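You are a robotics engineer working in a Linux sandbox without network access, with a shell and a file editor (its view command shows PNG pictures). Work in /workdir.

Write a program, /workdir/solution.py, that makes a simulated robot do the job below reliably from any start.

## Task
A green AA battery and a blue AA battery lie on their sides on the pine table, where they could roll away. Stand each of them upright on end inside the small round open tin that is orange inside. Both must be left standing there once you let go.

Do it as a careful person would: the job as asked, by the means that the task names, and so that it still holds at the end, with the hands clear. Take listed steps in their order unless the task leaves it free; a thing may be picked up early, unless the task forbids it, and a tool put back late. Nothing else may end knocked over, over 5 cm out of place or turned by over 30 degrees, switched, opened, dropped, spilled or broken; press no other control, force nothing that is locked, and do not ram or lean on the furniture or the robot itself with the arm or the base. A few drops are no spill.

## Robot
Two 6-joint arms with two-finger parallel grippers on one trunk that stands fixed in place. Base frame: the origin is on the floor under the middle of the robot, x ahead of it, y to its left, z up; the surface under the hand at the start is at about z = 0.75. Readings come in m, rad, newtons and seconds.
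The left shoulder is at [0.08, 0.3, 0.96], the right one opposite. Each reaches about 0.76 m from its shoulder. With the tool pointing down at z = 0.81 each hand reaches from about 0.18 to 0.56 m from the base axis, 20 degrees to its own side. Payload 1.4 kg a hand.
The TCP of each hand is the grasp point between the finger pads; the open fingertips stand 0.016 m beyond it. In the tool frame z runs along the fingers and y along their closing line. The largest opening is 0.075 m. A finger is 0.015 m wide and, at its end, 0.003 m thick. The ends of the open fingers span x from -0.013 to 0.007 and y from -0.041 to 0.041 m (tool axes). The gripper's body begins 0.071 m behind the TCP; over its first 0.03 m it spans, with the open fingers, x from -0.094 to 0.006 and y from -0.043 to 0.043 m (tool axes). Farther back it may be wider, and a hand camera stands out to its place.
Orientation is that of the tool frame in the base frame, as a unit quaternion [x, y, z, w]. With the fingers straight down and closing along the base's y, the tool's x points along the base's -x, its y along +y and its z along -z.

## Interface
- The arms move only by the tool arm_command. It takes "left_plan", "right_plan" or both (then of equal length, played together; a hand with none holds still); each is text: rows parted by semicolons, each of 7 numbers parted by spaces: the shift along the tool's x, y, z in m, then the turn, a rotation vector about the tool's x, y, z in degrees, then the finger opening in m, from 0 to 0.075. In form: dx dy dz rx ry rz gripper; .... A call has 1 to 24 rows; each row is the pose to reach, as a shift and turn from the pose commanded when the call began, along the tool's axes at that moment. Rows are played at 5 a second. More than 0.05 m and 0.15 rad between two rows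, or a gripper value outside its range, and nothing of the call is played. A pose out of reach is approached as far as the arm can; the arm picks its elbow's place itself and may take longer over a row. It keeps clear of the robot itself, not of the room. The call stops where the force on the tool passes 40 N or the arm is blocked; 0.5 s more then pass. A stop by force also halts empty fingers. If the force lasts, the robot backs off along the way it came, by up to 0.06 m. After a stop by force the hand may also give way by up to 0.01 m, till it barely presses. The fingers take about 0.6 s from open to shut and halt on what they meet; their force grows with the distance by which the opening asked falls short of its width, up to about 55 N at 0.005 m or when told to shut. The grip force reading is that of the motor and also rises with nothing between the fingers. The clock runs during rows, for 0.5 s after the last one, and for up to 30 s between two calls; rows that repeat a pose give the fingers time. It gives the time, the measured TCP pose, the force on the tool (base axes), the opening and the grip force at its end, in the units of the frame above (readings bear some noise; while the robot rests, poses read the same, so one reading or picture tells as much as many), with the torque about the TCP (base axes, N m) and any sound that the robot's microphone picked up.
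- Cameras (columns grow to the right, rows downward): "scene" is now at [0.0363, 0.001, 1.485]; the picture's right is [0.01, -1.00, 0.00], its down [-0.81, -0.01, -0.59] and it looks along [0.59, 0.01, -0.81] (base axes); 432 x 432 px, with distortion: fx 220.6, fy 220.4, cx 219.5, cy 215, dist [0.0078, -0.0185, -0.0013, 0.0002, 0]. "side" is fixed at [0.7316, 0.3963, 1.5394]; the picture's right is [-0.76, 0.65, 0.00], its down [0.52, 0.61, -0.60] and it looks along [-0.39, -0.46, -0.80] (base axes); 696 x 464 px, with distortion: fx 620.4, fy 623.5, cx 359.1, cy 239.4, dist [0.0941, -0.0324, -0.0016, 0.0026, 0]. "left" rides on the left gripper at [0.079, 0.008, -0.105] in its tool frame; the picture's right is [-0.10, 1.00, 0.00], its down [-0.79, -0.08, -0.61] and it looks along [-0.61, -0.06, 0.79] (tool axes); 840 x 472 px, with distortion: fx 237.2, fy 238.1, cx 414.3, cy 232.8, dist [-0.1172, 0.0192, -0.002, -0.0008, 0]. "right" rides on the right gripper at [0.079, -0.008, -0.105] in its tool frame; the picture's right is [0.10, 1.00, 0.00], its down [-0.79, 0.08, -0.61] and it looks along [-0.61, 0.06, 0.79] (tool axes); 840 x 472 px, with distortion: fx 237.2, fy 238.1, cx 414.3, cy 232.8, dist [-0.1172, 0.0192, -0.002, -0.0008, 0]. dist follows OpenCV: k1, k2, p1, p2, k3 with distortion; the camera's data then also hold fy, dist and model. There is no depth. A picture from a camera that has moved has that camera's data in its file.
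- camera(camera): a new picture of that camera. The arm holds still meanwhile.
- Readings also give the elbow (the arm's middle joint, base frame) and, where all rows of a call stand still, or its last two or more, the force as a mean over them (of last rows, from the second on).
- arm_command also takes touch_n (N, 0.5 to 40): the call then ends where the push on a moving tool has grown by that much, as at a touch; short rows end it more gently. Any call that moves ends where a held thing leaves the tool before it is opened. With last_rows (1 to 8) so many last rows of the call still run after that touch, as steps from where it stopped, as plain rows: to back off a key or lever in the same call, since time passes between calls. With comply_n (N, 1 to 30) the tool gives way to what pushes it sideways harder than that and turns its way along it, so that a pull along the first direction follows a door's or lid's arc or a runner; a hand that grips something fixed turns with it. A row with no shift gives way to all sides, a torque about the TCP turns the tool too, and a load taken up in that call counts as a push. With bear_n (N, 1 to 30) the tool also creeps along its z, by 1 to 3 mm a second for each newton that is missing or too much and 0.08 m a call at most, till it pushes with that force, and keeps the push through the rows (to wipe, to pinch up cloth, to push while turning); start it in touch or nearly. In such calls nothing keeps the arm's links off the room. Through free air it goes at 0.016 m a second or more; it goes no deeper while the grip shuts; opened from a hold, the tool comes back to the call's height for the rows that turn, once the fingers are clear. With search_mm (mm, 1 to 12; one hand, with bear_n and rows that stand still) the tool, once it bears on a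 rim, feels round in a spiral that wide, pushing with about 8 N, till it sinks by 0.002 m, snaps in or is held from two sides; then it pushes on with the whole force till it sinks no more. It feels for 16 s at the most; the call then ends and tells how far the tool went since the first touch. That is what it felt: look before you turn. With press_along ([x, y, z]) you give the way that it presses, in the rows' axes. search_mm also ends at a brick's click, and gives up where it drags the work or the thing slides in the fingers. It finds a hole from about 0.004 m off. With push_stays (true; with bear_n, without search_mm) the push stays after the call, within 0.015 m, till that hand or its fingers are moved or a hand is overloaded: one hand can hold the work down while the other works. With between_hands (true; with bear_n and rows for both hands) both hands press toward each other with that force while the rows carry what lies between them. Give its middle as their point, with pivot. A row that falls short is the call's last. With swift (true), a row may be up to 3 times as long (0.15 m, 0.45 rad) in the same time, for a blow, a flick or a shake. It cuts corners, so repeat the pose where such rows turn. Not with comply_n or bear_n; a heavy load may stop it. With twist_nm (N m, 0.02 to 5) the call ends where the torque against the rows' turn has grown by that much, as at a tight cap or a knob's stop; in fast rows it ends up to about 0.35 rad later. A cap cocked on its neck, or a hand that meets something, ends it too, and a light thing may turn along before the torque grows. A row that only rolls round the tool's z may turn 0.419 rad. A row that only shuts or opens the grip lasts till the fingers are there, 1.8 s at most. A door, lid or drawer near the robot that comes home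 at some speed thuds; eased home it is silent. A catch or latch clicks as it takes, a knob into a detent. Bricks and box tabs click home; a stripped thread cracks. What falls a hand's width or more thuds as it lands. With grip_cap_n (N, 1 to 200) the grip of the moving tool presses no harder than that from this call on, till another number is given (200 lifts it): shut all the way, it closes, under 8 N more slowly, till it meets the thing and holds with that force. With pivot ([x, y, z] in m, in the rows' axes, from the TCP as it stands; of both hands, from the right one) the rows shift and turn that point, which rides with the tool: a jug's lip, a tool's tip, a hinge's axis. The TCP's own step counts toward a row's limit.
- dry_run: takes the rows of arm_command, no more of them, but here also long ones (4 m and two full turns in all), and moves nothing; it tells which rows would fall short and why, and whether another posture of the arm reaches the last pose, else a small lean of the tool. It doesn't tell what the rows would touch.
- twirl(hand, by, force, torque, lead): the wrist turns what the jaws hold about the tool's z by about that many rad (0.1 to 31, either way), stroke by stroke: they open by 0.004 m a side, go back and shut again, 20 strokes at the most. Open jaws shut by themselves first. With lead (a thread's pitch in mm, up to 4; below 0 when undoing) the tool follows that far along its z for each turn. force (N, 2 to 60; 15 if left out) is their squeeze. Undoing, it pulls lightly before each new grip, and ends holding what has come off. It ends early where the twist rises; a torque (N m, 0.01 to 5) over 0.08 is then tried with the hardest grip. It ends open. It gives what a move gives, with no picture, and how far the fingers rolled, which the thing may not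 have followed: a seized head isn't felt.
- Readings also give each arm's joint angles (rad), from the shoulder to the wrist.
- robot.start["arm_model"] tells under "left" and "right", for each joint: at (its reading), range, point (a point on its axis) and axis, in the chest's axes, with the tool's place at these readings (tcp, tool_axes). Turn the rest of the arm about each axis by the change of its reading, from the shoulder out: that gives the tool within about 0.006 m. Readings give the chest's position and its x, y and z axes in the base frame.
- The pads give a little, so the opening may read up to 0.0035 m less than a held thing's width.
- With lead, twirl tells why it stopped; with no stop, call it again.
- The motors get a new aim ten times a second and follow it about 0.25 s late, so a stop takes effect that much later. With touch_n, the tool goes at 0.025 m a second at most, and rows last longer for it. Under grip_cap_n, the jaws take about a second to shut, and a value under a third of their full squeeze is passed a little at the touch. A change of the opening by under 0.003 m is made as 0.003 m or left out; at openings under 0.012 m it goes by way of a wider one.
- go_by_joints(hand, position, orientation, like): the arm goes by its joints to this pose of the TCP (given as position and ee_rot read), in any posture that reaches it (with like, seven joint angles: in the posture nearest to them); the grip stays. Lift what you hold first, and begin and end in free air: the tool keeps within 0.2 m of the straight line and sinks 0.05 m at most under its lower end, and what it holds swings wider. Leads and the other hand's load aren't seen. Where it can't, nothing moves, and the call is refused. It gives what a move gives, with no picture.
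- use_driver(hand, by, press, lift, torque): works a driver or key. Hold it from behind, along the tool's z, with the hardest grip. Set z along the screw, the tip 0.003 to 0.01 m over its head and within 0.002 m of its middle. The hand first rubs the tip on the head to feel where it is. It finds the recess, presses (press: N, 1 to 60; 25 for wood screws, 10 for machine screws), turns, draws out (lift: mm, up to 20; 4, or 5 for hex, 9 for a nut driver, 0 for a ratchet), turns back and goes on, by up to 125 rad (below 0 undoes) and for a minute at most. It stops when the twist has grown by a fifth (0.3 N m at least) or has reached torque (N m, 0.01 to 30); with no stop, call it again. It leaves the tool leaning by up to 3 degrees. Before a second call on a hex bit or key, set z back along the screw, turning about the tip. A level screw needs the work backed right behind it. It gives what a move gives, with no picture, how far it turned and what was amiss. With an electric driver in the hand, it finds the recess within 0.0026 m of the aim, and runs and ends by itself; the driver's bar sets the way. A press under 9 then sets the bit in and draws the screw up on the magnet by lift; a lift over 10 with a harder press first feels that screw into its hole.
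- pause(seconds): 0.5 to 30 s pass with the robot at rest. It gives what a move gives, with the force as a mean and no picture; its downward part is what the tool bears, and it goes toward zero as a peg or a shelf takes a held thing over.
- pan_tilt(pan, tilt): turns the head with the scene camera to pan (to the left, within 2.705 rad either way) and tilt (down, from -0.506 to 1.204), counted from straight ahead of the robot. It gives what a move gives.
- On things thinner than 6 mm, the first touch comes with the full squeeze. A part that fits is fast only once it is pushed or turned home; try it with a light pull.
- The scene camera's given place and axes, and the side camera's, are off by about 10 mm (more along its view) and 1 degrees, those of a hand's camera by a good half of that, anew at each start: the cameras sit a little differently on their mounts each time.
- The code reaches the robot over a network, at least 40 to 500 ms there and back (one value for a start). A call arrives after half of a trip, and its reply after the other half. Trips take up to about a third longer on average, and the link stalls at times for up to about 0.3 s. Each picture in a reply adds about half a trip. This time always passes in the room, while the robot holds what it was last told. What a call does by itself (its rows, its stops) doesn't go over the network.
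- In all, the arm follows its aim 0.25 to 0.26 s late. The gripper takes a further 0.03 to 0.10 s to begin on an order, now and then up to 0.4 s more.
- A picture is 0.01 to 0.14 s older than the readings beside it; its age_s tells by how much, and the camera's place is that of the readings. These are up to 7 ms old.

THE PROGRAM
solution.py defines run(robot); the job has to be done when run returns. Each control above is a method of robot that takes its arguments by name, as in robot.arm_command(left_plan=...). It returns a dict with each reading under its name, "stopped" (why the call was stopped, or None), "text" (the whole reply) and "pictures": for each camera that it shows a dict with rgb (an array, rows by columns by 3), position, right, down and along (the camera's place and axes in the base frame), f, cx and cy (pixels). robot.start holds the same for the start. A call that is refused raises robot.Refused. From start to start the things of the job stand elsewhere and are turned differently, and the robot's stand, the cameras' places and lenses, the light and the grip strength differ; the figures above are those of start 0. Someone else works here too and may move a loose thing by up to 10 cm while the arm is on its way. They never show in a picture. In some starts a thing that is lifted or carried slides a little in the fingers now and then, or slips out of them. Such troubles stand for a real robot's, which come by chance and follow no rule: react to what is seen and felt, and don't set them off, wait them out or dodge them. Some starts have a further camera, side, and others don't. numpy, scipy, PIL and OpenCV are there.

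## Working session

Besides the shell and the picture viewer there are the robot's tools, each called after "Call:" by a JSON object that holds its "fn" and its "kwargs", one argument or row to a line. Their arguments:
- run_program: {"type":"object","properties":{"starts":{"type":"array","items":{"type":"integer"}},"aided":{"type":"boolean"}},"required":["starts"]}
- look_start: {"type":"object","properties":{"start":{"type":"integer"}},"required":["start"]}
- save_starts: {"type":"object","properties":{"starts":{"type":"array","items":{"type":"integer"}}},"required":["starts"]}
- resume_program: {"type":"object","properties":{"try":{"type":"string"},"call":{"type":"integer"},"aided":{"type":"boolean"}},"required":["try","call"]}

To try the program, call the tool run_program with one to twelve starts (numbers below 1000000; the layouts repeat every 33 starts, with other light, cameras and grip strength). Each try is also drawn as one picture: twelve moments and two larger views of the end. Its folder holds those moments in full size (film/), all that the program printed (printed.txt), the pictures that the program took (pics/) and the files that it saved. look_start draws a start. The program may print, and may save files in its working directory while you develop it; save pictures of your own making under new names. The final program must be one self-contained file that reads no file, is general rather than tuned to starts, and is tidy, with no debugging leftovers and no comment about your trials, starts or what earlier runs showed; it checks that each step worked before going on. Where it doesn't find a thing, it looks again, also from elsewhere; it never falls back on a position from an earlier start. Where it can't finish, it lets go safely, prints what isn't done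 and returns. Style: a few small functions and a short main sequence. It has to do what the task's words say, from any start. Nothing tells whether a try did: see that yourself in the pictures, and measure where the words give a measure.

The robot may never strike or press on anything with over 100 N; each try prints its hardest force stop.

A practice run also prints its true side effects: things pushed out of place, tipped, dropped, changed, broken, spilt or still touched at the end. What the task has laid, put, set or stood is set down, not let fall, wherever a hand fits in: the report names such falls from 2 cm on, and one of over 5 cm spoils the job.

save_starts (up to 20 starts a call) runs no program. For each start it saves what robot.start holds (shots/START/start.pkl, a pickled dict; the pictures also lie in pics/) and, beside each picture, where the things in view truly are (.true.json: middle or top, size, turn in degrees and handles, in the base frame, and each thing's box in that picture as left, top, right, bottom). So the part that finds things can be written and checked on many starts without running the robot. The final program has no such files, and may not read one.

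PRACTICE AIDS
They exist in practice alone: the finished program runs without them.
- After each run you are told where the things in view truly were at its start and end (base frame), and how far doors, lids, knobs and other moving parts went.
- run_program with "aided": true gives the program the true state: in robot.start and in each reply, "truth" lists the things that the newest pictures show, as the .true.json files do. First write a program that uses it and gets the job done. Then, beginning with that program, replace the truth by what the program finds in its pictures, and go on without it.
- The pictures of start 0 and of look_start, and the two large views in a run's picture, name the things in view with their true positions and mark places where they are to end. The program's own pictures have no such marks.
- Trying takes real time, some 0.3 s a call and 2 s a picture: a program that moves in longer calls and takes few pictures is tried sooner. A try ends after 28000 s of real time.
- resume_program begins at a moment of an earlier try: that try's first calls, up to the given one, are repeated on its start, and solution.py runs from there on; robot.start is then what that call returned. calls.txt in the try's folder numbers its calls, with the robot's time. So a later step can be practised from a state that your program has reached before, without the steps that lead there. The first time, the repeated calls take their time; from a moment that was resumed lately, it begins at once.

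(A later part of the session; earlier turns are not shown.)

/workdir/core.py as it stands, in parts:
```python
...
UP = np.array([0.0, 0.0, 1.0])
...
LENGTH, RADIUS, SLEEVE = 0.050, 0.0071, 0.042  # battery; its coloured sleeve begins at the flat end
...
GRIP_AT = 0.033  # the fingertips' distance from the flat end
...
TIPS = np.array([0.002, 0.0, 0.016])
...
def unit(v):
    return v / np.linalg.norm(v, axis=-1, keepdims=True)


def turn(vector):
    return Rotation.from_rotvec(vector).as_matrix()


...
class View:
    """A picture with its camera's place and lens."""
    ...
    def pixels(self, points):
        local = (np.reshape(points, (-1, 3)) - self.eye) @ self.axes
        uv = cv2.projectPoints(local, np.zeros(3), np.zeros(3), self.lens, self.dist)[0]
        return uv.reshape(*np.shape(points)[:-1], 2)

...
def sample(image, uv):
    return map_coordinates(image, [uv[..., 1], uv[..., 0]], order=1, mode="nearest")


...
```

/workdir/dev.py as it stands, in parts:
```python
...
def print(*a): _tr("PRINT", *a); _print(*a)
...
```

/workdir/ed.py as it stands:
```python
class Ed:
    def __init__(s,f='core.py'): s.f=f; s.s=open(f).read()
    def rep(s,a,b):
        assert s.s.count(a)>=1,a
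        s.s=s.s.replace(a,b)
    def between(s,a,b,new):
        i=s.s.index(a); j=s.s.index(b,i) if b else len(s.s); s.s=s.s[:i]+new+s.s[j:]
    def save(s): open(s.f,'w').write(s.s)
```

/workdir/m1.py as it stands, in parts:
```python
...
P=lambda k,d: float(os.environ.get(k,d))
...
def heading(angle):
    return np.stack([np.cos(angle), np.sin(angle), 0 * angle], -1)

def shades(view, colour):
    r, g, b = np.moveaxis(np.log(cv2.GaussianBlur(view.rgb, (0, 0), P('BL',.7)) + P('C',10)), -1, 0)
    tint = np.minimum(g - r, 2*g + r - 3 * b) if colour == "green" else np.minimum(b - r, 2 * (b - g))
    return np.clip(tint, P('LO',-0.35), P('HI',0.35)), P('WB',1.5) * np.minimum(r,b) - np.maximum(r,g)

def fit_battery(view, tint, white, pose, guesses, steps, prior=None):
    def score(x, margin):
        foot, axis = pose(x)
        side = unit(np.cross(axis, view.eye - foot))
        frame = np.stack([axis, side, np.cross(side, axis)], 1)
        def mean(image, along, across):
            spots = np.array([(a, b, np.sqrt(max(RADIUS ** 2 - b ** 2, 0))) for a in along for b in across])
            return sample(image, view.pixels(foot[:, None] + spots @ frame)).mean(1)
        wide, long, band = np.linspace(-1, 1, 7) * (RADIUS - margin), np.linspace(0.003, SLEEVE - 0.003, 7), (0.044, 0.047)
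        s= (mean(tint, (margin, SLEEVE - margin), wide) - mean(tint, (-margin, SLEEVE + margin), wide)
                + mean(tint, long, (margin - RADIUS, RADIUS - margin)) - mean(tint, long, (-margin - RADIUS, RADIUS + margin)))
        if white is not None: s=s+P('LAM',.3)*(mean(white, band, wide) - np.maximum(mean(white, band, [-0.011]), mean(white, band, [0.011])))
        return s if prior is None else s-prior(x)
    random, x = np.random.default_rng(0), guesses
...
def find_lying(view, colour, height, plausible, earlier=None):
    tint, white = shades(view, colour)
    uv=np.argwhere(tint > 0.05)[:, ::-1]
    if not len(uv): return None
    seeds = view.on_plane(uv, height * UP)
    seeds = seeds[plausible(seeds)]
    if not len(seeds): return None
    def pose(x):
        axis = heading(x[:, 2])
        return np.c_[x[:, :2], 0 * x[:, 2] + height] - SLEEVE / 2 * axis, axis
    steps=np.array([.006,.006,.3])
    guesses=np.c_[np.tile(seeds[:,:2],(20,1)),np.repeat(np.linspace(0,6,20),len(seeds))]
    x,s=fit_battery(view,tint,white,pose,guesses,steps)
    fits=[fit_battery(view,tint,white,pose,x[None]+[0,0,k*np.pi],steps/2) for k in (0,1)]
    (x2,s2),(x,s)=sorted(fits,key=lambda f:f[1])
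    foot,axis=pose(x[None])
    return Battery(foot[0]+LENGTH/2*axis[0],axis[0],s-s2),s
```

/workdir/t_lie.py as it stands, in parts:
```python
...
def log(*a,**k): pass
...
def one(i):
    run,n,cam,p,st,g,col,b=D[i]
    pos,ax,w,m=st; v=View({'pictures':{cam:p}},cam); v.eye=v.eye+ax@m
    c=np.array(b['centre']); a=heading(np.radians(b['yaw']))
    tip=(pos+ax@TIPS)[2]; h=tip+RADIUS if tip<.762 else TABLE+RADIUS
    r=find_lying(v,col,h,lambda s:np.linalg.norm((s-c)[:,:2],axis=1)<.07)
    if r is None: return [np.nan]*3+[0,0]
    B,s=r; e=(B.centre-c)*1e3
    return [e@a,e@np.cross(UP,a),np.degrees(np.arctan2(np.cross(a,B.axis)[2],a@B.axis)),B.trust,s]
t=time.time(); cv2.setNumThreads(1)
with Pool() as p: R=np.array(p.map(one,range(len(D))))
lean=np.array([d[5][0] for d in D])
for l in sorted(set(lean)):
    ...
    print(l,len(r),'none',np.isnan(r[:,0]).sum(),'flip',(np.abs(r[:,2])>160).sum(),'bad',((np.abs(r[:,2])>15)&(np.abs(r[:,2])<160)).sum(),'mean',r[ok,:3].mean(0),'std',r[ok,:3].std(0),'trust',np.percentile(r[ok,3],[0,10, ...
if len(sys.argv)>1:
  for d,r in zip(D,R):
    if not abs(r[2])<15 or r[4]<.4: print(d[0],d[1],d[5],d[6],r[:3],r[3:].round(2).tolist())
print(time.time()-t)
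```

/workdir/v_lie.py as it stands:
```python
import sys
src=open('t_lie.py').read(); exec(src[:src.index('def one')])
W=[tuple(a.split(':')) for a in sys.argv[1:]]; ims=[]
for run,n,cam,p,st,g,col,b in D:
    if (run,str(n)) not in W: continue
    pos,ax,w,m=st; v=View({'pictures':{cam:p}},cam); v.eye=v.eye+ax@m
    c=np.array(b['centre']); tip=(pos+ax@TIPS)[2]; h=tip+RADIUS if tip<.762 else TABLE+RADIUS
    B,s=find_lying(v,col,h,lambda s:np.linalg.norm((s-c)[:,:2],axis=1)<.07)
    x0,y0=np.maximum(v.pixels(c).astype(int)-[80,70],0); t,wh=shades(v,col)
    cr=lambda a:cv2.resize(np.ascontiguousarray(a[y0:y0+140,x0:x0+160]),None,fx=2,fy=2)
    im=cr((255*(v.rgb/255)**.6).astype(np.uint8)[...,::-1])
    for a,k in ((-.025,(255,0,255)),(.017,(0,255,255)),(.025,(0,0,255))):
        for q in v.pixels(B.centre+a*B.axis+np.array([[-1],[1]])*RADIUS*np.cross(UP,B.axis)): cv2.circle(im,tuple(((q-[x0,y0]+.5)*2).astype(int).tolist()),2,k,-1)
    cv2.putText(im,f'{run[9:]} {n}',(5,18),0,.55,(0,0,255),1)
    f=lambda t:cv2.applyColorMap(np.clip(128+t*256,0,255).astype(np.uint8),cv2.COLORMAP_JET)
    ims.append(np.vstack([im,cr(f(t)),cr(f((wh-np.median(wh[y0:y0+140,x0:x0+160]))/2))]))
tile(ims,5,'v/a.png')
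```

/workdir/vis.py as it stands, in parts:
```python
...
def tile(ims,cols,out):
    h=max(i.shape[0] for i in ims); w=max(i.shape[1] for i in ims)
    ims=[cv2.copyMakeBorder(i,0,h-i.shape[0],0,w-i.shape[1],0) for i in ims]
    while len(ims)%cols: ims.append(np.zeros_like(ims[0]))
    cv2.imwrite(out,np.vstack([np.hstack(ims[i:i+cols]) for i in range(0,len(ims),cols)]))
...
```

```bash
cd /workdir && export OMP_NUM_THREADS=1 OPENBLAS_NUM_THREADS=1; python - <<'E'
from ed import Ed
e=Ed('m1.py')
e.between("        s= (mean(tint","        return s if","""        flank=[mean(tint, long, [k*(RADIUS - margin)]) - mean(tint, long, [k*(RADIUS + margin)]) for k in (1,-1)]
        s= mean(tint, (margin, SLEEVE - margin), wide) - mean(tint, (-margin, SLEEVE + margin), wide) + P('SW',1)*(np.min(flank,0) if P('MIN',1) else np.mean(flank,0))
        if white is not None: s=s+P('LAM',.5)*(mean(white, band, wide) - [np.min,np.mean,np.max][int(P('FL',1))]([mean(white, band, [-0.011]), mean(white, band, [0.011])],0))
""")
e.rep("P('WB',1.5)","P('WB',1.2)")
e.between("    def pose(x):","    (x2,s2)","""    def pose(x):
        axis = heading(x[:, 2])
        middle=np.c_[x[:, :2], 0 * x[:, 2] + height]
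        return middle + x[:,3:]*(middle-view.eye) - SLEEVE / 2 * axis, axis
    steps=np.array([.006,.006,.3,P('ZS',.05)])
    guesses=np.c_[np.tile(seeds[:,:2],(20,1)),np.repeat(np.linspace(0,6,20),len(seeds)),np.zeros(20*len(seeds))]
    prior=lambda x:P('ZP',3)*x[:,3]**2
    x,s=fit_battery(view,tint,white,pose,guesses,steps,prior)
    fits=[fit_battery(view,tint,white,pose,x[None]+[0,0,k*np.pi,0],steps/2,prior) for k in (0,1)]
""")
e.rep("    foot,axis=pose(x[None])","    if P('FLAT',1): x[3]=0\n    foot,axis=pose(x[None])")
e.save()
E
python t_lie.py v; echo; ZS=0 python t_lie.py;  echo; FL=0 python t_lie.py; echo; FLAT=0 python t_lie.py
```

```text
-28 28 none 0 flip 1 bad 9 mean [15.6  1.5  1. ] std [13.8  4.6  1.5] trust [0.07, 0.24, 0.3] score [0.28, 0.49, 0.7]
-15 110 none 0 flip 3 bad 0 mean [-1.3  2.5  1. ] std [6.1 2.1 2.8] trust [0.01, 0.08, 0.33] score [0.48, 0.7, 0.89]
0 16 none 0 flip 0 bad 0 mean [-3.8  1.1  3.3] std [4.  1.8 2.7] trust [0.09, 0.1, 0.25] score [0.68, 0.74, 1.09]
15 36 none 0 flip 1 bad 0 mean [-2.1 -0.1 -0.1] std [1.8 1.6 2.4] trust [0.04, 0.11, 0.26] score [0.57, 0.84, 1.12]
20 32 none 0 flip 2 bad 0 mean [-2.6  0.3 -1.8] std [4.  3.6 2. ] trust [0.04, 0.12, 0.2] score [0.84, 0.86, 0.94]
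25 168 none 0 flip 0 bad 1 mean [ 0.8 -0.5  0.6] std [4.7 4.7 2.2] trust [0.02, 0.12, 0.22] score [0.63, 0.86, 1.04]
011_start0 110 (20, 0, 1) blue [ -3.4  -2.2 177.5] [0.05, 0.82]
011_start1 21 (20, 0, 1) green [ -8.    0.5 177.9] [0.0, 0.74]
012_start11 28 (-28, 0, -1) green [  28.4  -74.8 -135.3] [0.07, 0.42]
012_start11 30 (-28, 0, -1) green [  14.7  -77.8 -120.3] [0.17, 0.53]
012_start11 77 (-28, 0, -1) green [  16.9  -77.1 -116.5] [0.13, 0.49]
012_start11 106 (-28, 0, -1) green [  15.7  -78.7 -117.8] [0.16, 0.49]
012_start11 135 (-28, 0, -1) green [  24.9  -77.8 -141.7] [0.22, 0.47]
012_start11 161 (-28, 0, -1) green [  26.9  -74.5 -133.2] [0.22, 0.45]
012_start11 163 (-28, 0, -1) green [  22.9  -75.9 -139. ] [0.24, 0.5]
012_start11 192 (-28, 0, -1) green [  16.5  -78.3 -120.5] [0.13, 0.47]
012_start14 14 (-15, 0, 1) green [  -1.5   -4.8 -177.4] [0.02, 0.45]
012_start14 21 (-15, 0, 1) green [ -12.    -6.  -177.4] [0.05, 0.44]
012_start14 23 (-15, 0, 1) green [  -8.    -3.5 -175.6] [0.01, 0.37]
012_start3 12 (15, 0, 1) green [-13.  -16.9 164.5] [0.11, 0.44]
012_start7 11 (25, -8, 1) green [ 22.    9.4 -48.7] [0.21, 0.98]
012_start7 24 (-28, 0, -1) green [  -8.5   -5.1 -142.7] [0.18, 0.43]
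012_start7 35 (-28, 0, -1) green [5.7 3.5 1.5] [0.07, 0.28]
012_start8 182 (-28, 0, -1) green [ -63.8  -14.7 -173.9] [0.13, 0.48]
21.889750719070435

-28 28 none 0 flip 0 bad 10 mean [11.8  1.6  1.3] std [11.9  4.7  2.2] trust [0.08, 0.19, 0.25] score [0.27, 0.4, 0.53]
-15 110 none 0 flip 4 bad 0 mean [-1.4  2.4  1.4] std [5.9 2.  2.7] trust [0.05, 0.27, 0.35] score [0.44, 0.68, 0.87]
0 16 none 0 flip 0 bad 0 mean [-3.6  1.   3. ] std [4.2 1.8 2.6] trust [0.08, 0.14, 0.31] score [0.62, 0.66, 1.02]
15 36 none 0 flip 0 bad 1 mean [-2.1 -0.1  0. ] std [1.8 1.6 2.4] trust [0.05, 0.1, 0.21] score [0.52, 0.72, 1.08]
20 32 none 0 flip 2 bad 0 mean [-2.5  0.3 -1.9] std [4.4 3.6 2. ] trust [0.02, 0.05, 0.19] score [0.67, 0.84, 0.94]
25 168 none 0 flip 0 bad 1 mean [ 0.7 -0.5  0.7] std [4.7 4.7 2.4] trust [0.04, 0.09, 0.21] score [0.4, 0.73, 0.98]
26.224143028259277

-28 28 none 0 flip 1 bad 10 mean [13.7  1.3  0.3] std [13.4  4.7  2.9] trust [0.23, 0.25, 0.31] score [0.44, 0.59, 0.74]
-15 110 none 0 flip 2 bad 2 mean [-1.6  2.3  0.8] std [6.7 2.3 3. ] trust [0.02, 0.08, 0.33] score [0.43, 0.75, 0.92]
0 16 none 0 flip 0 bad 0 mean [-3.8  1.   3.3] std [3.9 1.8 2.6] trust [0.07, 0.15, 0.27] score [0.73, 0.8, 1.09]
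15 36 none 0 flip 0 bad 1 mean [-2.1 -0.1 -0.1] std [1.8 1.6 2.4] trust [0.01, 0.13, 0.27] score [0.6, 0.9, 1.13]
20 32 none 0 flip 3 bad 0 mean [-2.9  0.3 -1.8] std [3.6 3.7 1.8] trust [0.03, 0.08, 0.21] score [0.84, 0.91, 1.03]
25 168 none 0 flip 3 bad 1 mean [ 0.8 -0.6  0.6] std [4.7 4.7 2.2] trust [0.01, 0.13, 0.22] score [0.74, 0.89, 1.09]
23.172674894332886

-28 28 none 0 flip 1 bad 9 mean [-1.7  2.4  1. ] std [10.   5.3  1.5] trust [0.07, 0.24, 0.3] score [0.28, 0.49, 0.7]
-15 110 none 0 flip 3 bad 0 mean [-1.6  2.3  1. ] std [6.2 2.2 2.8] trust [0.01, 0.08, 0.33] score [0.48, 0.7, 0.89]
0 16 none 0 flip 0 bad 0 mean [-3.2  1.1  3.3] std [5.7 1.9 2.7] trust [0.09, 0.1, 0.25] score [0.68, 0.74, 1.09]
15 36 none 0 flip 1 bad 0 mean [-1.8 -0.2 -0.1] std [1.8 1.5 2.4] trust [0.04, 0.11, 0.26] score [0.57, 0.84, 1.12]
20 32 none 0 flip 2 bad 0 mean [-2.9  0.4 -1.8] std [3.5 3.4 2. ] trust [0.04, 0.12, 0.2] score [0.84, 0.86, 0.94]
25 168 none 0 flip 0 bad 1 mean [ 0.8 -0.5  0.6] std [4.7 4.7 2.2] trust [0.02, 0.12, 0.22] score [0.63, 0.86, 1.04]
20.373973846435547
```

```bash
cd /workdir && export OMP_NUM_THREADS=1; sed -i 's/x0,y0=np.maximum(v.pixels(c)/x0,y0=np.maximum(v.pixels((c+B.centre)\/2)/' v_lie.py; python v_lie.py 012_start11:28 012_start11:30 012_start7:24 012_start8:182 011_start1:21
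```

```text
(no output)
```

View /workdir/v/a.png

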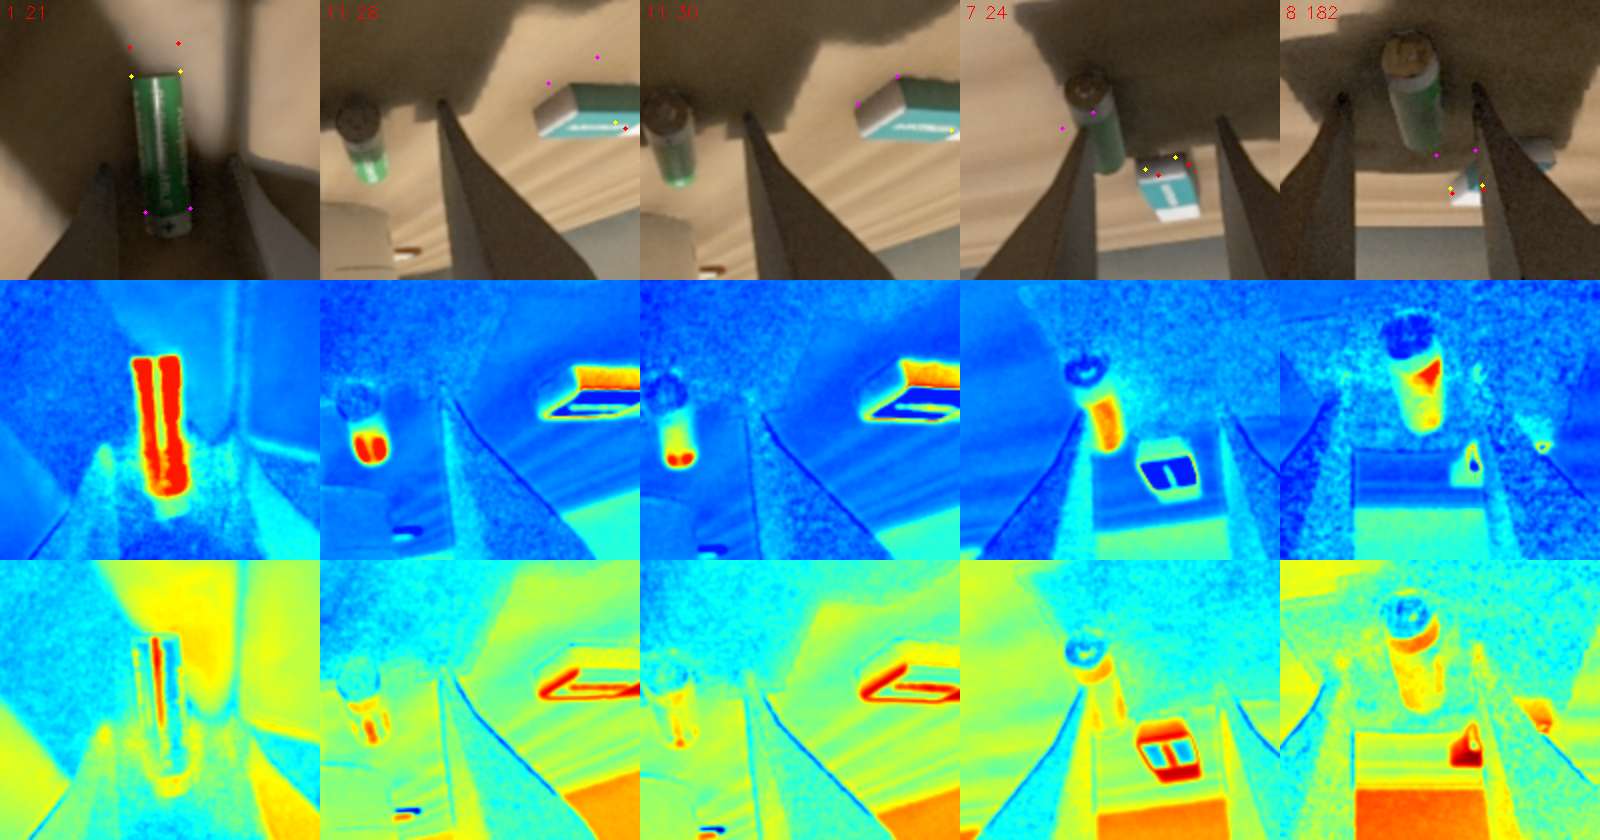

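```bash
cd /workdir && export OMP_NUM_THREADS=1 OPENBLAS_NUM_THREADS=1; cat > m2.py <<'E'
import os
P=lambda k,d: float(os.environ.get(k,d))
def _pixels(self, points):
    local = (points - self.eye) @ self.axes
    x, y = local[..., 0] / local[..., 2], local[..., 1] / local[..., 2]
    (k1, k2, p1, p2, k3), rr = self.dist, x * x + y * y
    scale = 1 + rr * (k1 + rr * (k2 + rr * k3)) + 2 * (p1 * y + p2 * x)
    return np.stack([x * scale + p2 * rr, y * scale + p1 * rr], -1) * self.lens.diagonal()[:2] + self.lens[:2, 2]
View.pixels=_pixels
Battery = namedtuple("Battery", "centre axis trust score", defaults=[0.0, 0.0])

def shades(view, colour):
    r, g, b = np.moveaxis(np.log(cv2.GaussianBlur(view.rgb, (0, 0), P('BL',.7)) + P('C',10)), -1, 0)
    tint = np.minimum(g - r, 2*g + r - 3 * b) if colour == "green" else np.minimum(b - r, 2 * (b - g))
    return np.clip(tint, P('LO',-0.35), P('HI',0.35)), P('WB',1.2) * np.minimum(r,b) - np.maximum(r,g)

def match(view, tint, white, centre, axis, margin):
    foot = centre - LENGTH / 2 * axis
    side = unit(np.cross(axis, view.eye - foot))
    frame = np.stack([axis, side, np.cross(side, axis)], 1)
    def mean(image, along, across):
        spots = np.array([(a, b, np.sqrt(max(RADIUS ** 2 - b ** 2, 0))) for a in along for b in across])
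        return sample(image, view.pixels(foot[:, None] + spots @ frame)).mean(1)
    wide, long, band = np.linspace(-1, 1, int(P('NW',9))) * (RADIUS - margin), np.linspace(0.003, SLEEVE - 0.003, 7), (0.044, 0.047)
    flank=[mean(tint, long, [k*(RADIUS - margin)]) - mean(tint, long, [k*(RADIUS + margin)]) for k in (1,-1)]
    s= mean(tint, (margin, SLEEVE - margin), wide) - mean(tint, (-margin, SLEEVE + margin), wide) + P('SW',1)*(np.min(flank,0) if P('MIN',1) else np.mean(flank,0))
    return s+P('LAM',.5)*np.clip(mean(white, band, wide) - mean(white, band, [-0.011,.011]),-P('WC',.4),P('WC',.4))

def fit_battery(view, shades, guess, shifts, turns):
    moves=np.zeros((len(shifts)+len(turns),6)); 
    moves=np.array([np.r_[s,0,0,0] for s in shifts]+[np.r_[np.cross(t,guess.centre-at),t] for t,at in turns])
    random, x = np.random.default_rng(0), np.zeros((1,len(moves)))
    least = min(P('PX',1.5) * np.linalg.norm(guess.centre - view.eye) / view.lens[0, 0],.004)
    for fine in P('F',0.6) ** np.arange(P('R',9)):
        x = x[random.integers(len(x), size=4000 if fine==1 else 600)]
        x = x + random.normal(size=x.shape) * (1 if fine==1 else P('ST',.5)*fine)
        move = x @ moves
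        centre, axis = guess.centre + move[:, :3], turn(move[:, 3:]) @ guess.axis
        scores = match(view, *shades, centre, axis, max(0.004 * fine, least))
        best = np.argsort(scores - P('PR',.02) * (x * x).sum(1))[-30:]
        x = x[best]
    return Battery(centre[best[-1]], axis[best[-1]], guess.trust, scores[best[-1]])

def find_lying(view, colour, guess, spin=.15):
    sh=shades(view,colour)
    shifts=np.array([[.015,0,0],[0,.015,0],P('ZS',.04)*(guess.centre-view.eye)])
    one=fit_battery(view,sh,guess,shifts,[(spin*UP,guess.centre)])
    other=Battery(one.centre-(LENGTH-SLEEVE)*one.axis,-one.axis)
    other=fit_battery(view,sh,other,shifts*[[.3],[.3],[.1]],[(.05*UP,other.centre)])
    vote=one.score-other.score+guess.trust
    return (one if vote>0 else other)._replace(trust=abs(vote))

def fit_held(v,pos,ax,axis,col):
    n=np.cross([0,1,0],axis); mid=TIPS-P('N0',.001)*n; piv=pos+ax@(mid+.008*axis); A=ax@axis
    tint,white=shades(v,col)
    a0=turn(-P('P0',.15)*ax[:,1])@A
    guess=Battery(piv-.016*a0,a0)
    B=fit_battery(v,(tint,0*white),guess,[.006*A,.001*ax[:,1],P('DS',.0015)*ax@n],[(P('PS',.4)*ax[:,1],piv)])
    a=B.axis@ax; foot=(B.centre-.025*B.axis-pos)@ax
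    x=np.array([(foot-mid)@axis+GRIP_AT,foot[1],(foot+.041*a-mid)@n,np.arctan2(np.cross(axis,a)[1],axis@a)])
    side=unit(np.cross(B.axis,v.eye-B.centre)); fr=np.cross(side,B.axis); an=np.linspace(-1.5,1.5,9)[:,None]
    S=np.vstack([B.centre+(k-.025)*B.axis+RADIUS*(np.cos(an)*fr+np.sin(an)*side) for k in (0,SLEEVE)])
    return x,np.full(18,B.score),(foot,a),np.stack([S,S],1)
E
python - <<'E'
from ed import Ed
e=Ed('t_lie.py'); e.rep("m1.py","m2.py")
e.between("    r=find_lying","    return [e@a","""    rn=np.random.default_rng(i); c0=c+np.r_[rn.normal(size=2)*.010,0]; c0[2]=h
    B=find_lying(v,col,Battery(c0,turn(UP*rn.normal()*.08)@a*rn.choice([-1,1]))); s=B.score; e=(B.centre-c)*1e3
""")
e.save()
E
python t_lie.py v; python t_held.py m2.py v
```

```text
-28 28 none 0 flip 4 bad 0 mean [10.3  1.   0.5] std [10.1  4.4  4.6] trust [0.01, 0.01, 0.11] score [0.12, 0.15, 0.39]
-15 110 none 0 flip 2 bad 0 mean [-1.   2.1  1. ] std [2.7 2.4 2.6] trust [0.0, 0.02, 0.14] score [0.38, 0.54, 0.73]
0 16 none 0 flip 0 bad 0 mean [-3.3  1.2  3.1] std [4.9 1.9 2.6] trust [0.01, 0.05, 0.12] score [0.72, 0.73, 0.94]
15 36 none 0 flip 0 bad 0 mean [-1.7 -0.2 -0.2] std [2.1 1.5 2.3] trust [0.02, 0.12, 0.18] score [0.18, 0.78, 1.0]
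20 32 none 0 flip 1 bad 0 mean [-2.9  0.8 -1.8] std [3.2 1.4 2. ] trust [0.03, 0.05, 0.17] score [0.75, 0.85, 0.9]
25 168 none 0 flip 1 bad 0 mean [ 0.9 -0.4  0.5] std [4.7 4.8 2.4] trust [0.03, 0.11, 0.19] score [0.26, 0.82, 1.0]
011_start0 105 (20, 0, 1) blue [  2.2 -16.7 176.5] [0.26, 0.65]
012_start11 14 (-28, 0, -1) green [-17.7  19.6 172.8] [0.2, 0.23]
012_start11 28 (-28, 0, -1) green [  8.   -1.2 176.8] [0.04, 0.24]
012_start11 30 (-28, 0, -1) green [ 7.3 -3.3 -7.4] [0.02, 0.18]
012_start11 66 (-28, 0, -1) green [   6.5    0.9 -177.9] [0.02, 0.36]
012_start11 77 (-28, 0, -1) green [ 2.9 -0.9  1.7] [0.12, 0.23]
012_start11 95 (-28, 0, -1) green [10.5  1.1  4.5] [0.15, 0.38]
012_start11 106 (-28, 0, -1) green [18.8 -0.4  3.7] [0.01, 0.15]
012_start11 124 (-28, 0, -1) green [14.8  0.7  2. ] [0.01, 0.31]
012_start11 135 (-28, 0, -1) green [16.4 -0.8  1.7] [0.01, 0.15]
012_start11 147 (-28, 0, -1) green [36.6  1.5  6.1] [0.06, 0.26]
012_start11 161 (-28, 0, -1) green [   5.     1.8 -172.7] [0.06, 0.24]
012_start11 163 (-28, 0, -1) green [14.5  3.5  9.6] [0.01, 0.12]
012_start11 181 (-28, 0, -1) green [ 11.5  -1.1 -10.4] [0.18, 0.38]
012_start11 192 (-28, 0, -1) green [15.1 -4.9 -8.3] [0.01, 0.16]
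012_start13 89 (25, 0, 1) blue [ -9.1   3.  174.6] [0.02, 1.19]
012_start3 12 (15, 0, 1) green [3.7 0.9 3.2] [0.02, 0.18]
012_start3 103 (-15, 0, -1) blue [ -15.2    0.1 -175.9] [0.01, 0.77]
012_start3 157 (-15, 0, -1) blue [ -14.4   -0.1 -176.5] [0.0, 0.54]
012_start6 103 (-15, 0, -1) blue [ 6.2 -0.7 -6. ] [0.01, 0.38]
012_start7 11 (25, -8, 1) green [ 8.6 14.2  4.8] [0.16, 0.26]
012_start7 24 (-28, 0, -1) green [ 3.1  3.  -8.3] [0.06, 0.36]
012_start7 35 (-28, 0, -1) green [3.  4.  0.7] [0.04, 0.26]
012_start8 182 (-28, 0, -1) green [ 3.4 -1.4  0. ] [0.16, 0.4]
17.21622943878174
start0 g pitch [-5.9 -4.5] perr [4.7 4.3] x [-0.6  0.2 -0.1  0.5] err [-0.4  0.1 -1.1]
start0 b pitch [-2.2 -4. ] perr [0.1 2. ] x [-5.7 -0.4 -0.3  1. ] err [ 2.3 -0.7 -1.5]
start1 g pitch [-7.5 -6.2 -7.6] perr [9.5 8.  9.4] x [ 6.1 -1.8  0.2  0.6] err [-2.4  1.2 -2.1]
start1 b pitch [-0.9  0.1 -0.1 -0.1] perr [2.7 1.8 2.4 1.7] x [ 3.   0.4 -1.1  1. ] err [ 3.   1.8 -0.9]
start2 g pitch [-5.3 -6.1 -5.9] perr [4.  4.7 4.3] x [-0.6  0.  -0.1  0.5] err [-0.2 -0.7 -0.9]
start2 b pitch [-1.8 -4.4 -2. ] perr [1.4 3.4 1. ] x [ 1.6 -0.1  0.1  0.8] err [-1.6 -0.4 -0.3]
start3 g pitch [-4.4 -3.7 -1.5] perr [7.9 7.5 5.9] x [ 3.4 -1.3 -0.1  0.5] err [-3.5 -1.3 -1.4]
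start3 b pitch [-3.7] perr [nan] x [ 1.7 -1.1 -0.4  0.9] err [ 2.5  3.2 -2.3]
start10 g pitch [-23.3 -23.1 -25.6  -3.9  -3.1] perr [nan nan nan nan nan] x [3.1 0.6 0.3 0.4] err [ 1.4 -0.2 -0.9]
start10 b pitch [3.  3.6 3.7] perr [ 0.3 -0.4 -0.6] x [ 0.4  0.6 -1.2  1. ] err [ 1.5 -0.6 -1.1]
start13 g pitch [2. 1.] perr [nan nan] x [ 0.5 -0.2 -0.9  0.5] err [-0.8  0.7 -2. ]
start13 b pitch [4.1 5.3] perr [-4.5 -4.8] x [-5.7  0.6 -1.   0.9] err [ 3.3 -0.4 -0.8]
start3 g pitch [5.  0.2 1. ] perr [nan nan nan] x [ 2.1 -0.1  0.4  0.6] err [-2.1 -1.9 -1.8]
start3 b pitch [-7.1 -6.  -5.7] perr [7.6 6.  5.3] x [ 2.1 -0.1  0.   0.9] err [ 1.5  3.5 -1.7]
start4 g pitch [-3.3 -6.8] perr [1.2 4.7] x [ 0.7  0.2 -0.1  0.6] err [ 2.3  0.4 -0.3]
start4 b pitch [-1.9 -5.7] perr [-0.3  3.7] x [-0.7  0.1 -0.5  0.9] err [ 1.3 -1.1 -0.5]
start5 g pitch [ 0.6  0.2 -2.3] perr [-0.6  0.1  2.2] x [-1.6 -0.6 -0.9  0.5] err [ 0.2  0.2 -0.4]
start5 b pitch [-15.9 -16.5 -15.6] perr [4.4 5.8 5.3] x [ 2.3 -0.6  0.7  0.7] err [ 1.7 -0.7 -0.2]
start6 g pitch [1.7 2.3 2.7] perr [0.3 1.  0.5] x [ 3.5  0.4 -1.1  0.6] err [-1.8  1.8 -1.4]
start8 g pitch [-42.4 -11.4   5.6] perr [nan nan nan] x [ 8.9 -0.4  1.1  0.2] err [ 3.7  1.  -0.3]
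start9 g pitch [-36.6 -37.4] perr [5.4 4.7] x [ 2.8 -0.7  0.7  0.3] err [ 4.9 -1.1 -1.3]
mean [ 1.2  0.2 -0.5  3.1] std [3.5 0.9 1.8 3.2] max [18.5  3.5  9.9  9.5]
```

```bash
cd /workdir && export OMP_NUM_THREADS=1 OPENBLAS_NUM_THREADS=1; python - <<'E'
from ed import Ed
e=Ed('m2.py')
e.rep("[(P('PS',.4)*ax[:,1],piv)]","[(P('PS',.4)*ax[:,1],piv),(.015*ax@n,piv)]")
e.rep("    return np.clip(tint,","    if P('CL',5): tint=cv2.morphologyEx(tint,cv2.MORPH_CLOSE,np.ones((int(P('CL',5)),)*2))\n    return np.clip(tint,")
e.rep("Battery = namedtuple","SLEEVE=P('SL',.042)\nBattery = namedtuple")
e.save()
E
for o in "CL=5" "CL=0" "C=3" "HI=.2" "HI=.6" "SL=.0415" "PX=1" "PX=2.2" "PR=.005" "SW=.5" "MIN=0" "LO=-.1" "BL=1.2"; do echo -n "$o "; env $o python t_held.py m2.py; done
```

```text
CL=5 mean [ 1.1  0.1 -0.5  3.3] std [3.5 0.9 1.8 3.4] max [18.8  3.5 10.1 12.1]
CL=0 mean [ 1.3  0.2 -0.5  3. ] std [3.5 0.9 1.8 3.4] max [18.6  3.5 10.  10.6]
C=3 mean [ 1.   0.2 -0.7  2.8] std [2.5 0.9 1.1 3.2] max [12.8  3.5  6.4  9.3]
HI=.2 mean [ 1.4  0.2 -0.6  1.6] std [2.5 0.9 1.1 3.1] max [13.2  3.4  6.6  6.9]
HI=.6 mean [ 0.6  0.1 -0.6  4.9] std [3.6 0.9 1.8 3.5] max [18.8  3.5 10.1 13.9]
SL=.0415 mean [ 1.5  0.2 -0.8  1.8] std [2.6 0.9 1.1 3.1] max [14.   3.5  6.5  8.7]
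PX=1 mean [ 1.1  0.2 -0.5  3.1] std [3.5 0.9 1.8 3. ] max [18.9  3.4 10.4  8.5]
PX=2.2 mean [ 0.7  0.1 -0.7  3.3] std [2.5 0.9 1.1 3.8] max [12.8  3.4  6.5 11.2]
PR=.005 mean [ 0.9  0.2 -0.7  3.3] std [2.6 0.9 1.1 3.6] max [13.   3.5  6.6 11.8]
SW=.5 mean [ 1.5  0.1 -0.3  1.7] std [4.1 0.9 2.1 7.3] max [18.7  3.5 10.1 40.2]
MIN=0 mean [ 0.9  0.2 -0.5  3.6] std [3.5 1.  1.9 3.2] max [17.7  3.9 10.2 12.6]
LO=-.1 mean [ 0.   0.1 -0.9  5.1] std [2.  1.  0.6 3.4] max [ 5.1  3.7  2.6 12.4]
BL=1.2 mean [ 1.   0.1 -0.5  3.7] std [3.5 0.9 1.8 3.7] max [18.2  3.5 10.  12.6]
```

```bash
cd /workdir && export OMP_NUM_THREADS=1 OPENBLAS_NUM_THREADS=1; cat > /tmp/m.py <<'E'
exec(open('core.py').read()); exec(open('m2.py').read())
import pickle; from vis import tile
ims=[];seen=set()
for run,n,cam,p,st,g,col,tin,f,B,roll in pickle.load(open('held.pkl','rb')):
    if (run,col) in seen or (run[9:],col) not in [('8','green'),('9','green'),('1','green'),('2','green'),('3','blue'),('5','blue'),('10','green')]: continue
    seen.add((run,col)); c=p['rgb'][140:275,385:450].astype(np.float32)
    r,g,b=np.moveaxis(np.log(cv2.GaussianBlur(c,(0,0),.7)+5),-1,0)
    f=lambda t:cv2.applyColorMap(np.clip(128+t*256,0,255).astype(np.uint8),cv2.COLORMAP_JET)
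    T=[g-r,g-(r+b)/2] if col=='green' else [b-r,b-(r+g)/2]
    print(run,col,c[45,30],c[5,3])
    ims.append(cv2.resize(np.vstack([(255*np.clip(c/np.percentile(c,97),0,1)**.6).astype(np.uint8)[...,::-1]]+[f(t) for t in T]),None,fx=3,fy=3,interpolation=cv2.INTER_CUBIC))
tile(ims,8,'v/a.png')
E
python /tmp/m.py
```

```text
011_start1 green [58. 58. 42.] [92. 83. 63.]
011_start2 green [ 7. 25.  6.] [55. 50. 35.]
011_start3 blue [15. 29. 54.] [27. 45. 27.]
012_start10 green [24. 37. 12.] [82. 79. 60.]
012_start3 blue [13. 26. 51.] [49. 59. 43.]
012_start5 blue [50. 52. 56.] [91. 84. 66.]
012_start8 green [43. 50. 33.] [93. 84. 72.]
012_start9 green [86. 81. 57.] [87. 79. 59.]
```

View /workdir/v/a.png

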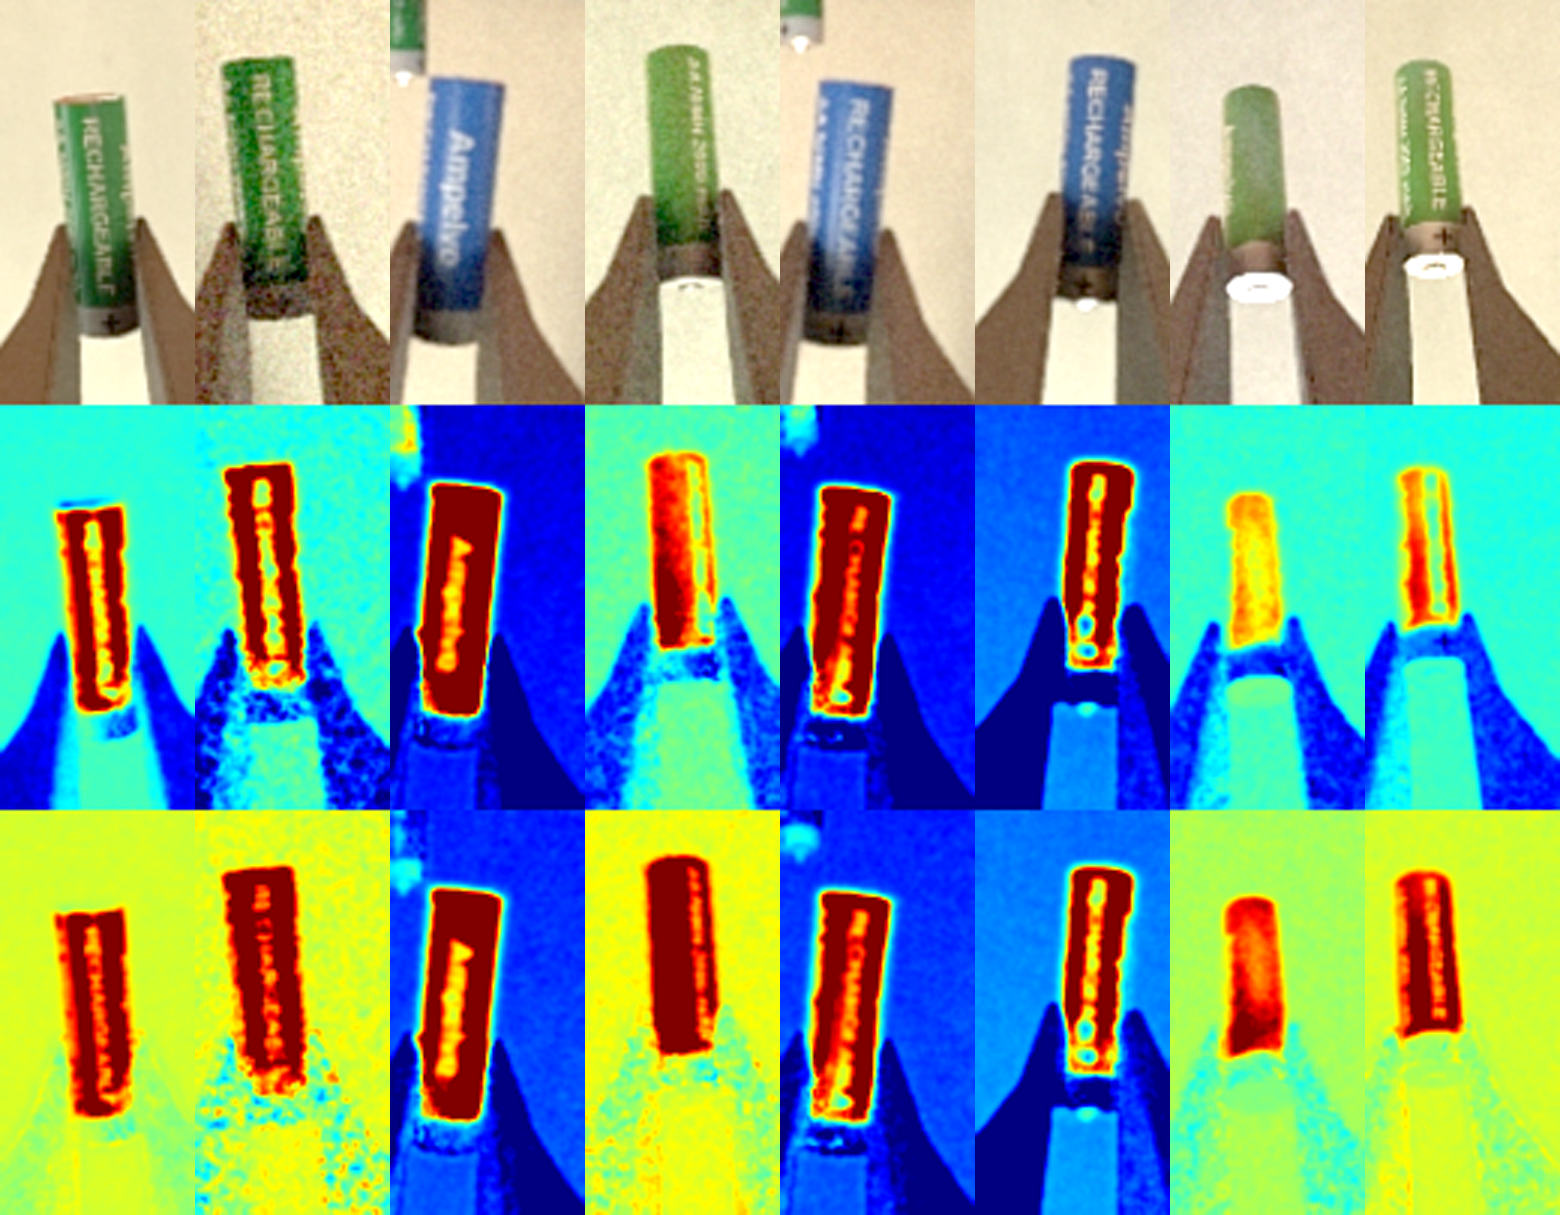

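```bash
cd /workdir && export OMP_NUM_THREADS=1 OPENBLAS_NUM_THREADS=1; python - <<'E'
from ed import Ed
e=Ed('m2.py')
e.between("    tint = np.minimum(g - r","    if P('CL'","""    k=P('K',.4)
    tint = 2*np.minimum(g - (1-k)*r-k*b, 3*g + r - 4 * b) if colour == "green" else np.minimum(b - r, 2 * (b - g))+P('BO',.3)
""")
e.rep("P('LO',-0.35), P('HI',0.35)","P('LO',0), P('HI',0.7)"); e.rep("P('C',10)","P('C',5)")
e.save()
E
for o in "K=.4" "K=.5" "K=.25" "CL=0" "HI=.55" "HI=.9" "LO=.1" "PX=1" "BO=.15" "PR=.005" ; do echo -n "$o "; env $o python t_held.py m2.py; done; python t_lie.py; K=.25 python t_lie.py; LO=-.2 python t_lie.py
```

```text
K=.4 mean [ 1.   0.1 -0.7  2.4] std [1.8 0.9 0.5 3.1] max [5.2 3.5 2.4 8.8]
K=.5 mean [ 1.1  0.1 -0.7  2. ] std [1.8 0.9 0.5 3.2] max [5.6 3.5 2.4 8.8]
K=.25 mean [ 0.7  0.1 -0.7  3.1] std [1.9 0.9 0.6 3.4] max [5.  3.5 2.4 9.9]
CL=0 mean [ 1.1  0.1 -0.7  2.2] std [1.7 0.9 0.5 3.1] max [5.  3.5 2.3 8.5]
HI=.55 mean [ 1.4  0.1 -0.6  1.4] std [1.8 0.9 0.5 3.3] max [5.6 3.5 2.3 8.2]
HI=.9 mean [ 0.6  0.1 -0.7  3.3] std [1.8 0.9 0.6 3.2] max [ 5.2  3.5  2.4 11.1]
LO=.1 mean [ 0.7  0.1 -0.7  3.3] std [1.8 0.9 0.5 3.4] max [ 5.1  3.6  2.4 10.9]
PX=1 mean [ 1.   0.1 -0.7  2.6] std [1.7 0.9 0.5 3. ] max [5.3 3.5 2.4 9. ]
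BO=.15 mean [ 0.6  0.1 -0.7  3.9] std [1.8 1.  0.5 3.6] max [ 5.2  3.6  2.6 11.8]
PR=.005 mean [ 1.   0.1 -0.7  2.3] std [1.7 0.9 0.5 3. ] max [4.5 3.5 2.3 8.9]
-28 28 none 0 flip 3 bad 0 mean [8.6 1.3 2.3] std [8.7 4.3 3.7] trust [0.01, 0.03, 0.19] score [0.17, 0.21, 0.55]
-15 110 none 0 flip 11 bad 0 mean [-0.4  2.   1.1] std [2.8 2.3 2.7] trust [0.0, 0.01, 0.14] score [0.44, 0.66, 0.87]
0 16 none 0 flip 0 bad 0 mean [-3.8  1.2  3.2] std [5.1 2.  2.8] trust [0.0, 0.02, 0.08] score [0.76, 0.83, 0.94]
15 36 none 0 flip 1 bad 0 mean [-2.2 -0.  -0.1] std [2.  1.7 2.3] trust [0.1, 0.12, 0.22] score [0.96, 1.06, 1.27]
20 32 none 0 flip 1 bad 0 mean [-3.1  1.  -1.6] std [3.2 1.4 1.9] trust [0.02, 0.06, 0.16] score [0.83, 1.16, 1.31]
25 168 none 0 flip 1 bad 0 mean [ 0.9 -0.4  0.5] std [4.9 4.6 2.5] trust [0.02, 0.1, 0.19] score [0.36, 1.06, 1.32]
18.178946018218994
-28 28 none 0 flip 3 bad 1 mean [9.5 1.1 1.9] std [10.4  4.6  5.4] trust [0.02, 0.03, 0.17] score [0.17, 0.19, 0.47]
-15 110 none 0 flip 11 bad 0 mean [-1.2  2.1  1.2] std [2.5 2.3 2.5] trust [0.0, 0.01, 0.13] score [0.44, 0.65, 0.87]
0 16 none 0 flip 0 bad 0 mean [-3.4  1.3  3.4] std [5.4 1.9 2.6] trust [0.0, 0.02, 0.08] score [0.76, 0.86, 0.94]
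15 36 none 0 flip 1 bad 0 mean [-1.8 -0.2 -0.2] std [1.9 1.6 2.4] trust [0.1, 0.13, 0.22] score [1.11, 1.17, 1.32]
20 32 none 0 flip 1 bad 0 mean [-2.9  0.9 -1.6] std [3.2 1.3 2. ] trust [0.02, 0.04, 0.16] score [0.83, 1.26, 1.4]
25 168 none 0 flip 2 bad 0 mean [ 1.  -0.6  0.5] std [4.9 4.6 2.2] trust [0.02, 0.1, 0.19] score [0.37, 1.16, 1.37]
17.624194622039795
-28 28 none 0 flip 5 bad 0 mean [8.7 1.1 1.9] std [9.1 4.4 3. ] trust [0.01, 0.05, 0.19] score [0.17, 0.23, 0.56]
-15 110 none 0 flip 7 bad 0 mean [-0.2  2.1  1.1] std [2.6 2.3 2.7] trust [0.0, 0.02, 0.14] score [0.57, 0.71, 0.94]
0 16 none 0 flip 0 bad 0 mean [-3.1  1.3  3. ] std [4.6 2.  2.6] trust [0.01, 0.04, 0.11] score [0.87, 0.91, 1.05]
15 36 none 0 flip 1 bad 0 mean [-2.2  0.  -0.1] std [2.2 1.7 2.2] trust [0.1, 0.12, 0.22] score [0.96, 1.07, 1.32]
20 32 none 0 flip 1 bad 0 mean [-3.1  0.9 -1.6] std [3.1 1.4 1.9] trust [0.02, 0.06, 0.17] score [0.98, 1.16, 1.31]
25 168 none 0 flip 1 bad 0 mean [ 0.9 -0.4  0.5] std [4.9 4.6 2.5] trust [0.03, 0.11, 0.2] score [0.36, 1.11, 1.37]
17.291953802108765
```

```bash
cd /workdir && export OMP_NUM_THREADS=1 OPENBLAS_NUM_THREADS=1; python - <<'E'
from ed import Ed
e=Ed('m2.py')
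e.rep("mean(white, band, wide) - mean(white, band, [-0.011,.011])","mean(white, band, wide) - (1-P('WS',0))*mean(white, band, [-0.011,.011])-P('WS',0)*mean(white,long[-2:],wide)")
e.rep("P('CL',5)","P('CL',0)"); e.rep("P('SL',.042)","P('SL',.0415)"); e.rep("(0.044, 0.047)","(P('B0',0.0435), P('B1',0.0465))")
e.save()
e=Ed('t_lie.py')
e.between("lean=np.array","if len(sys","""lean=np.array([d[5][0] for d in D]); sg=np.where(np.abs(R[:,2])<90,1,-1)*R[:,3]
for nm,m in (('<-20',lean<-20),('-15',lean==-15),('>=0',lean>=0)):
    r=R[m]; print(nm,'flips',(sg[m]<0).sum(),np.percentile(sg[m],[0,5,20,50]).round(2).tolist(),'along',r[:,0].std().round(1),end=' | ')
print()
""")
e.rep("print(time.time()-t)","")
e.save()
E
for o in "WS=0" "WS=.5" "LAM=1" "WS=.3 LAM=1" "WB=1.5" "WB=1.5 WS=.4" "BO=.15" "WC=.8" "PX=3"; do echo -n "$o "; env $o python t_lie.py; done
```

```text
WS=0 <-20 flips 3 [-0.11, -0.02, 0.02, 0.19] along 9.1 | -15 flips 13 [-0.06, -0.01, 0.02, 0.13] along 4.7 | >=0 flips 5 [-0.27, 0.04, 0.13, 0.18] along 4.8 | 
WS=.5 <-20 flips 4 [-0.1, -0.04, 0.05, 0.19] along 9.7 | -15 flips 3 [-0.23, 0.02, 0.1, 0.23] along 4.8 | >=0 flips 0 [0.0, 0.04, 0.09, 0.17] along 5.0 | 
LAM=1 <-20 flips 4 [-0.21, -0.04, 0.04, 0.39] along 9.9 | -15 flips 13 [-0.06, -0.01, 0.02, 0.17] along 5.0 | >=0 flips 5 [-0.22, 0.06, 0.23, 0.36] along 4.9 | 
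WS=.3 LAM=1 <-20 flips 5 [-0.24, -0.13, 0.03, 0.4] along 9.6 | -15 flips 3 [-0.44, 0.01, 0.1, 0.34] along 4.4 | >=0 flips 2 [-0.01, 0.09, 0.24, 0.35] along 5.1 | 
WB=1.5 <-20 flips 3 [-0.09, -0.0, 0.03, 0.19] along 11.6 | -15 flips 20 [-0.06, -0.01, 0.0, 0.12] along 5.2 | >=0 flips 12 [-0.06, 0.0, 0.11, 0.18] along 5.4 | 
WB=1.5 WS=.4 <-20 flips 5 [-0.09, -0.08, 0.04, 0.2] along 8.6 | -15 flips 3 [-0.23, 0.01, 0.08, 0.22] along 4.3 | >=0 flips 7 [-0.03, 0.02, 0.08, 0.17] along 5.6 | 
BO=.15 <-20 flips 3 [-0.11, -0.02, 0.02, 0.19] along 9.1 | -15 flips 15 [-0.04, -0.01, 0.01, 0.13] along 5.2 | >=0 flips 6 [-0.27, 0.02, 0.12, 0.18] along 4.9 | 
WC=.8 <-20 flips 3 [-0.23, -0.02, 0.12, 0.24] along 9.7 | -15 flips 2 [-0.47, 0.02, 0.07, 0.27] along 4.5 | >=0 flips 4 [-0.27, 0.05, 0.17, 0.25] along 5.0 | 
PX=3 <-20 flips 4 [-0.13, -0.06, 0.04, 0.19] along 9.1 | -15 flips 18 [-0.07, -0.02, 0.01, 0.13] along 4.9 | >=0 flips 7 [-0.35, 0.01, 0.11, 0.17] along 5.0 | 
```

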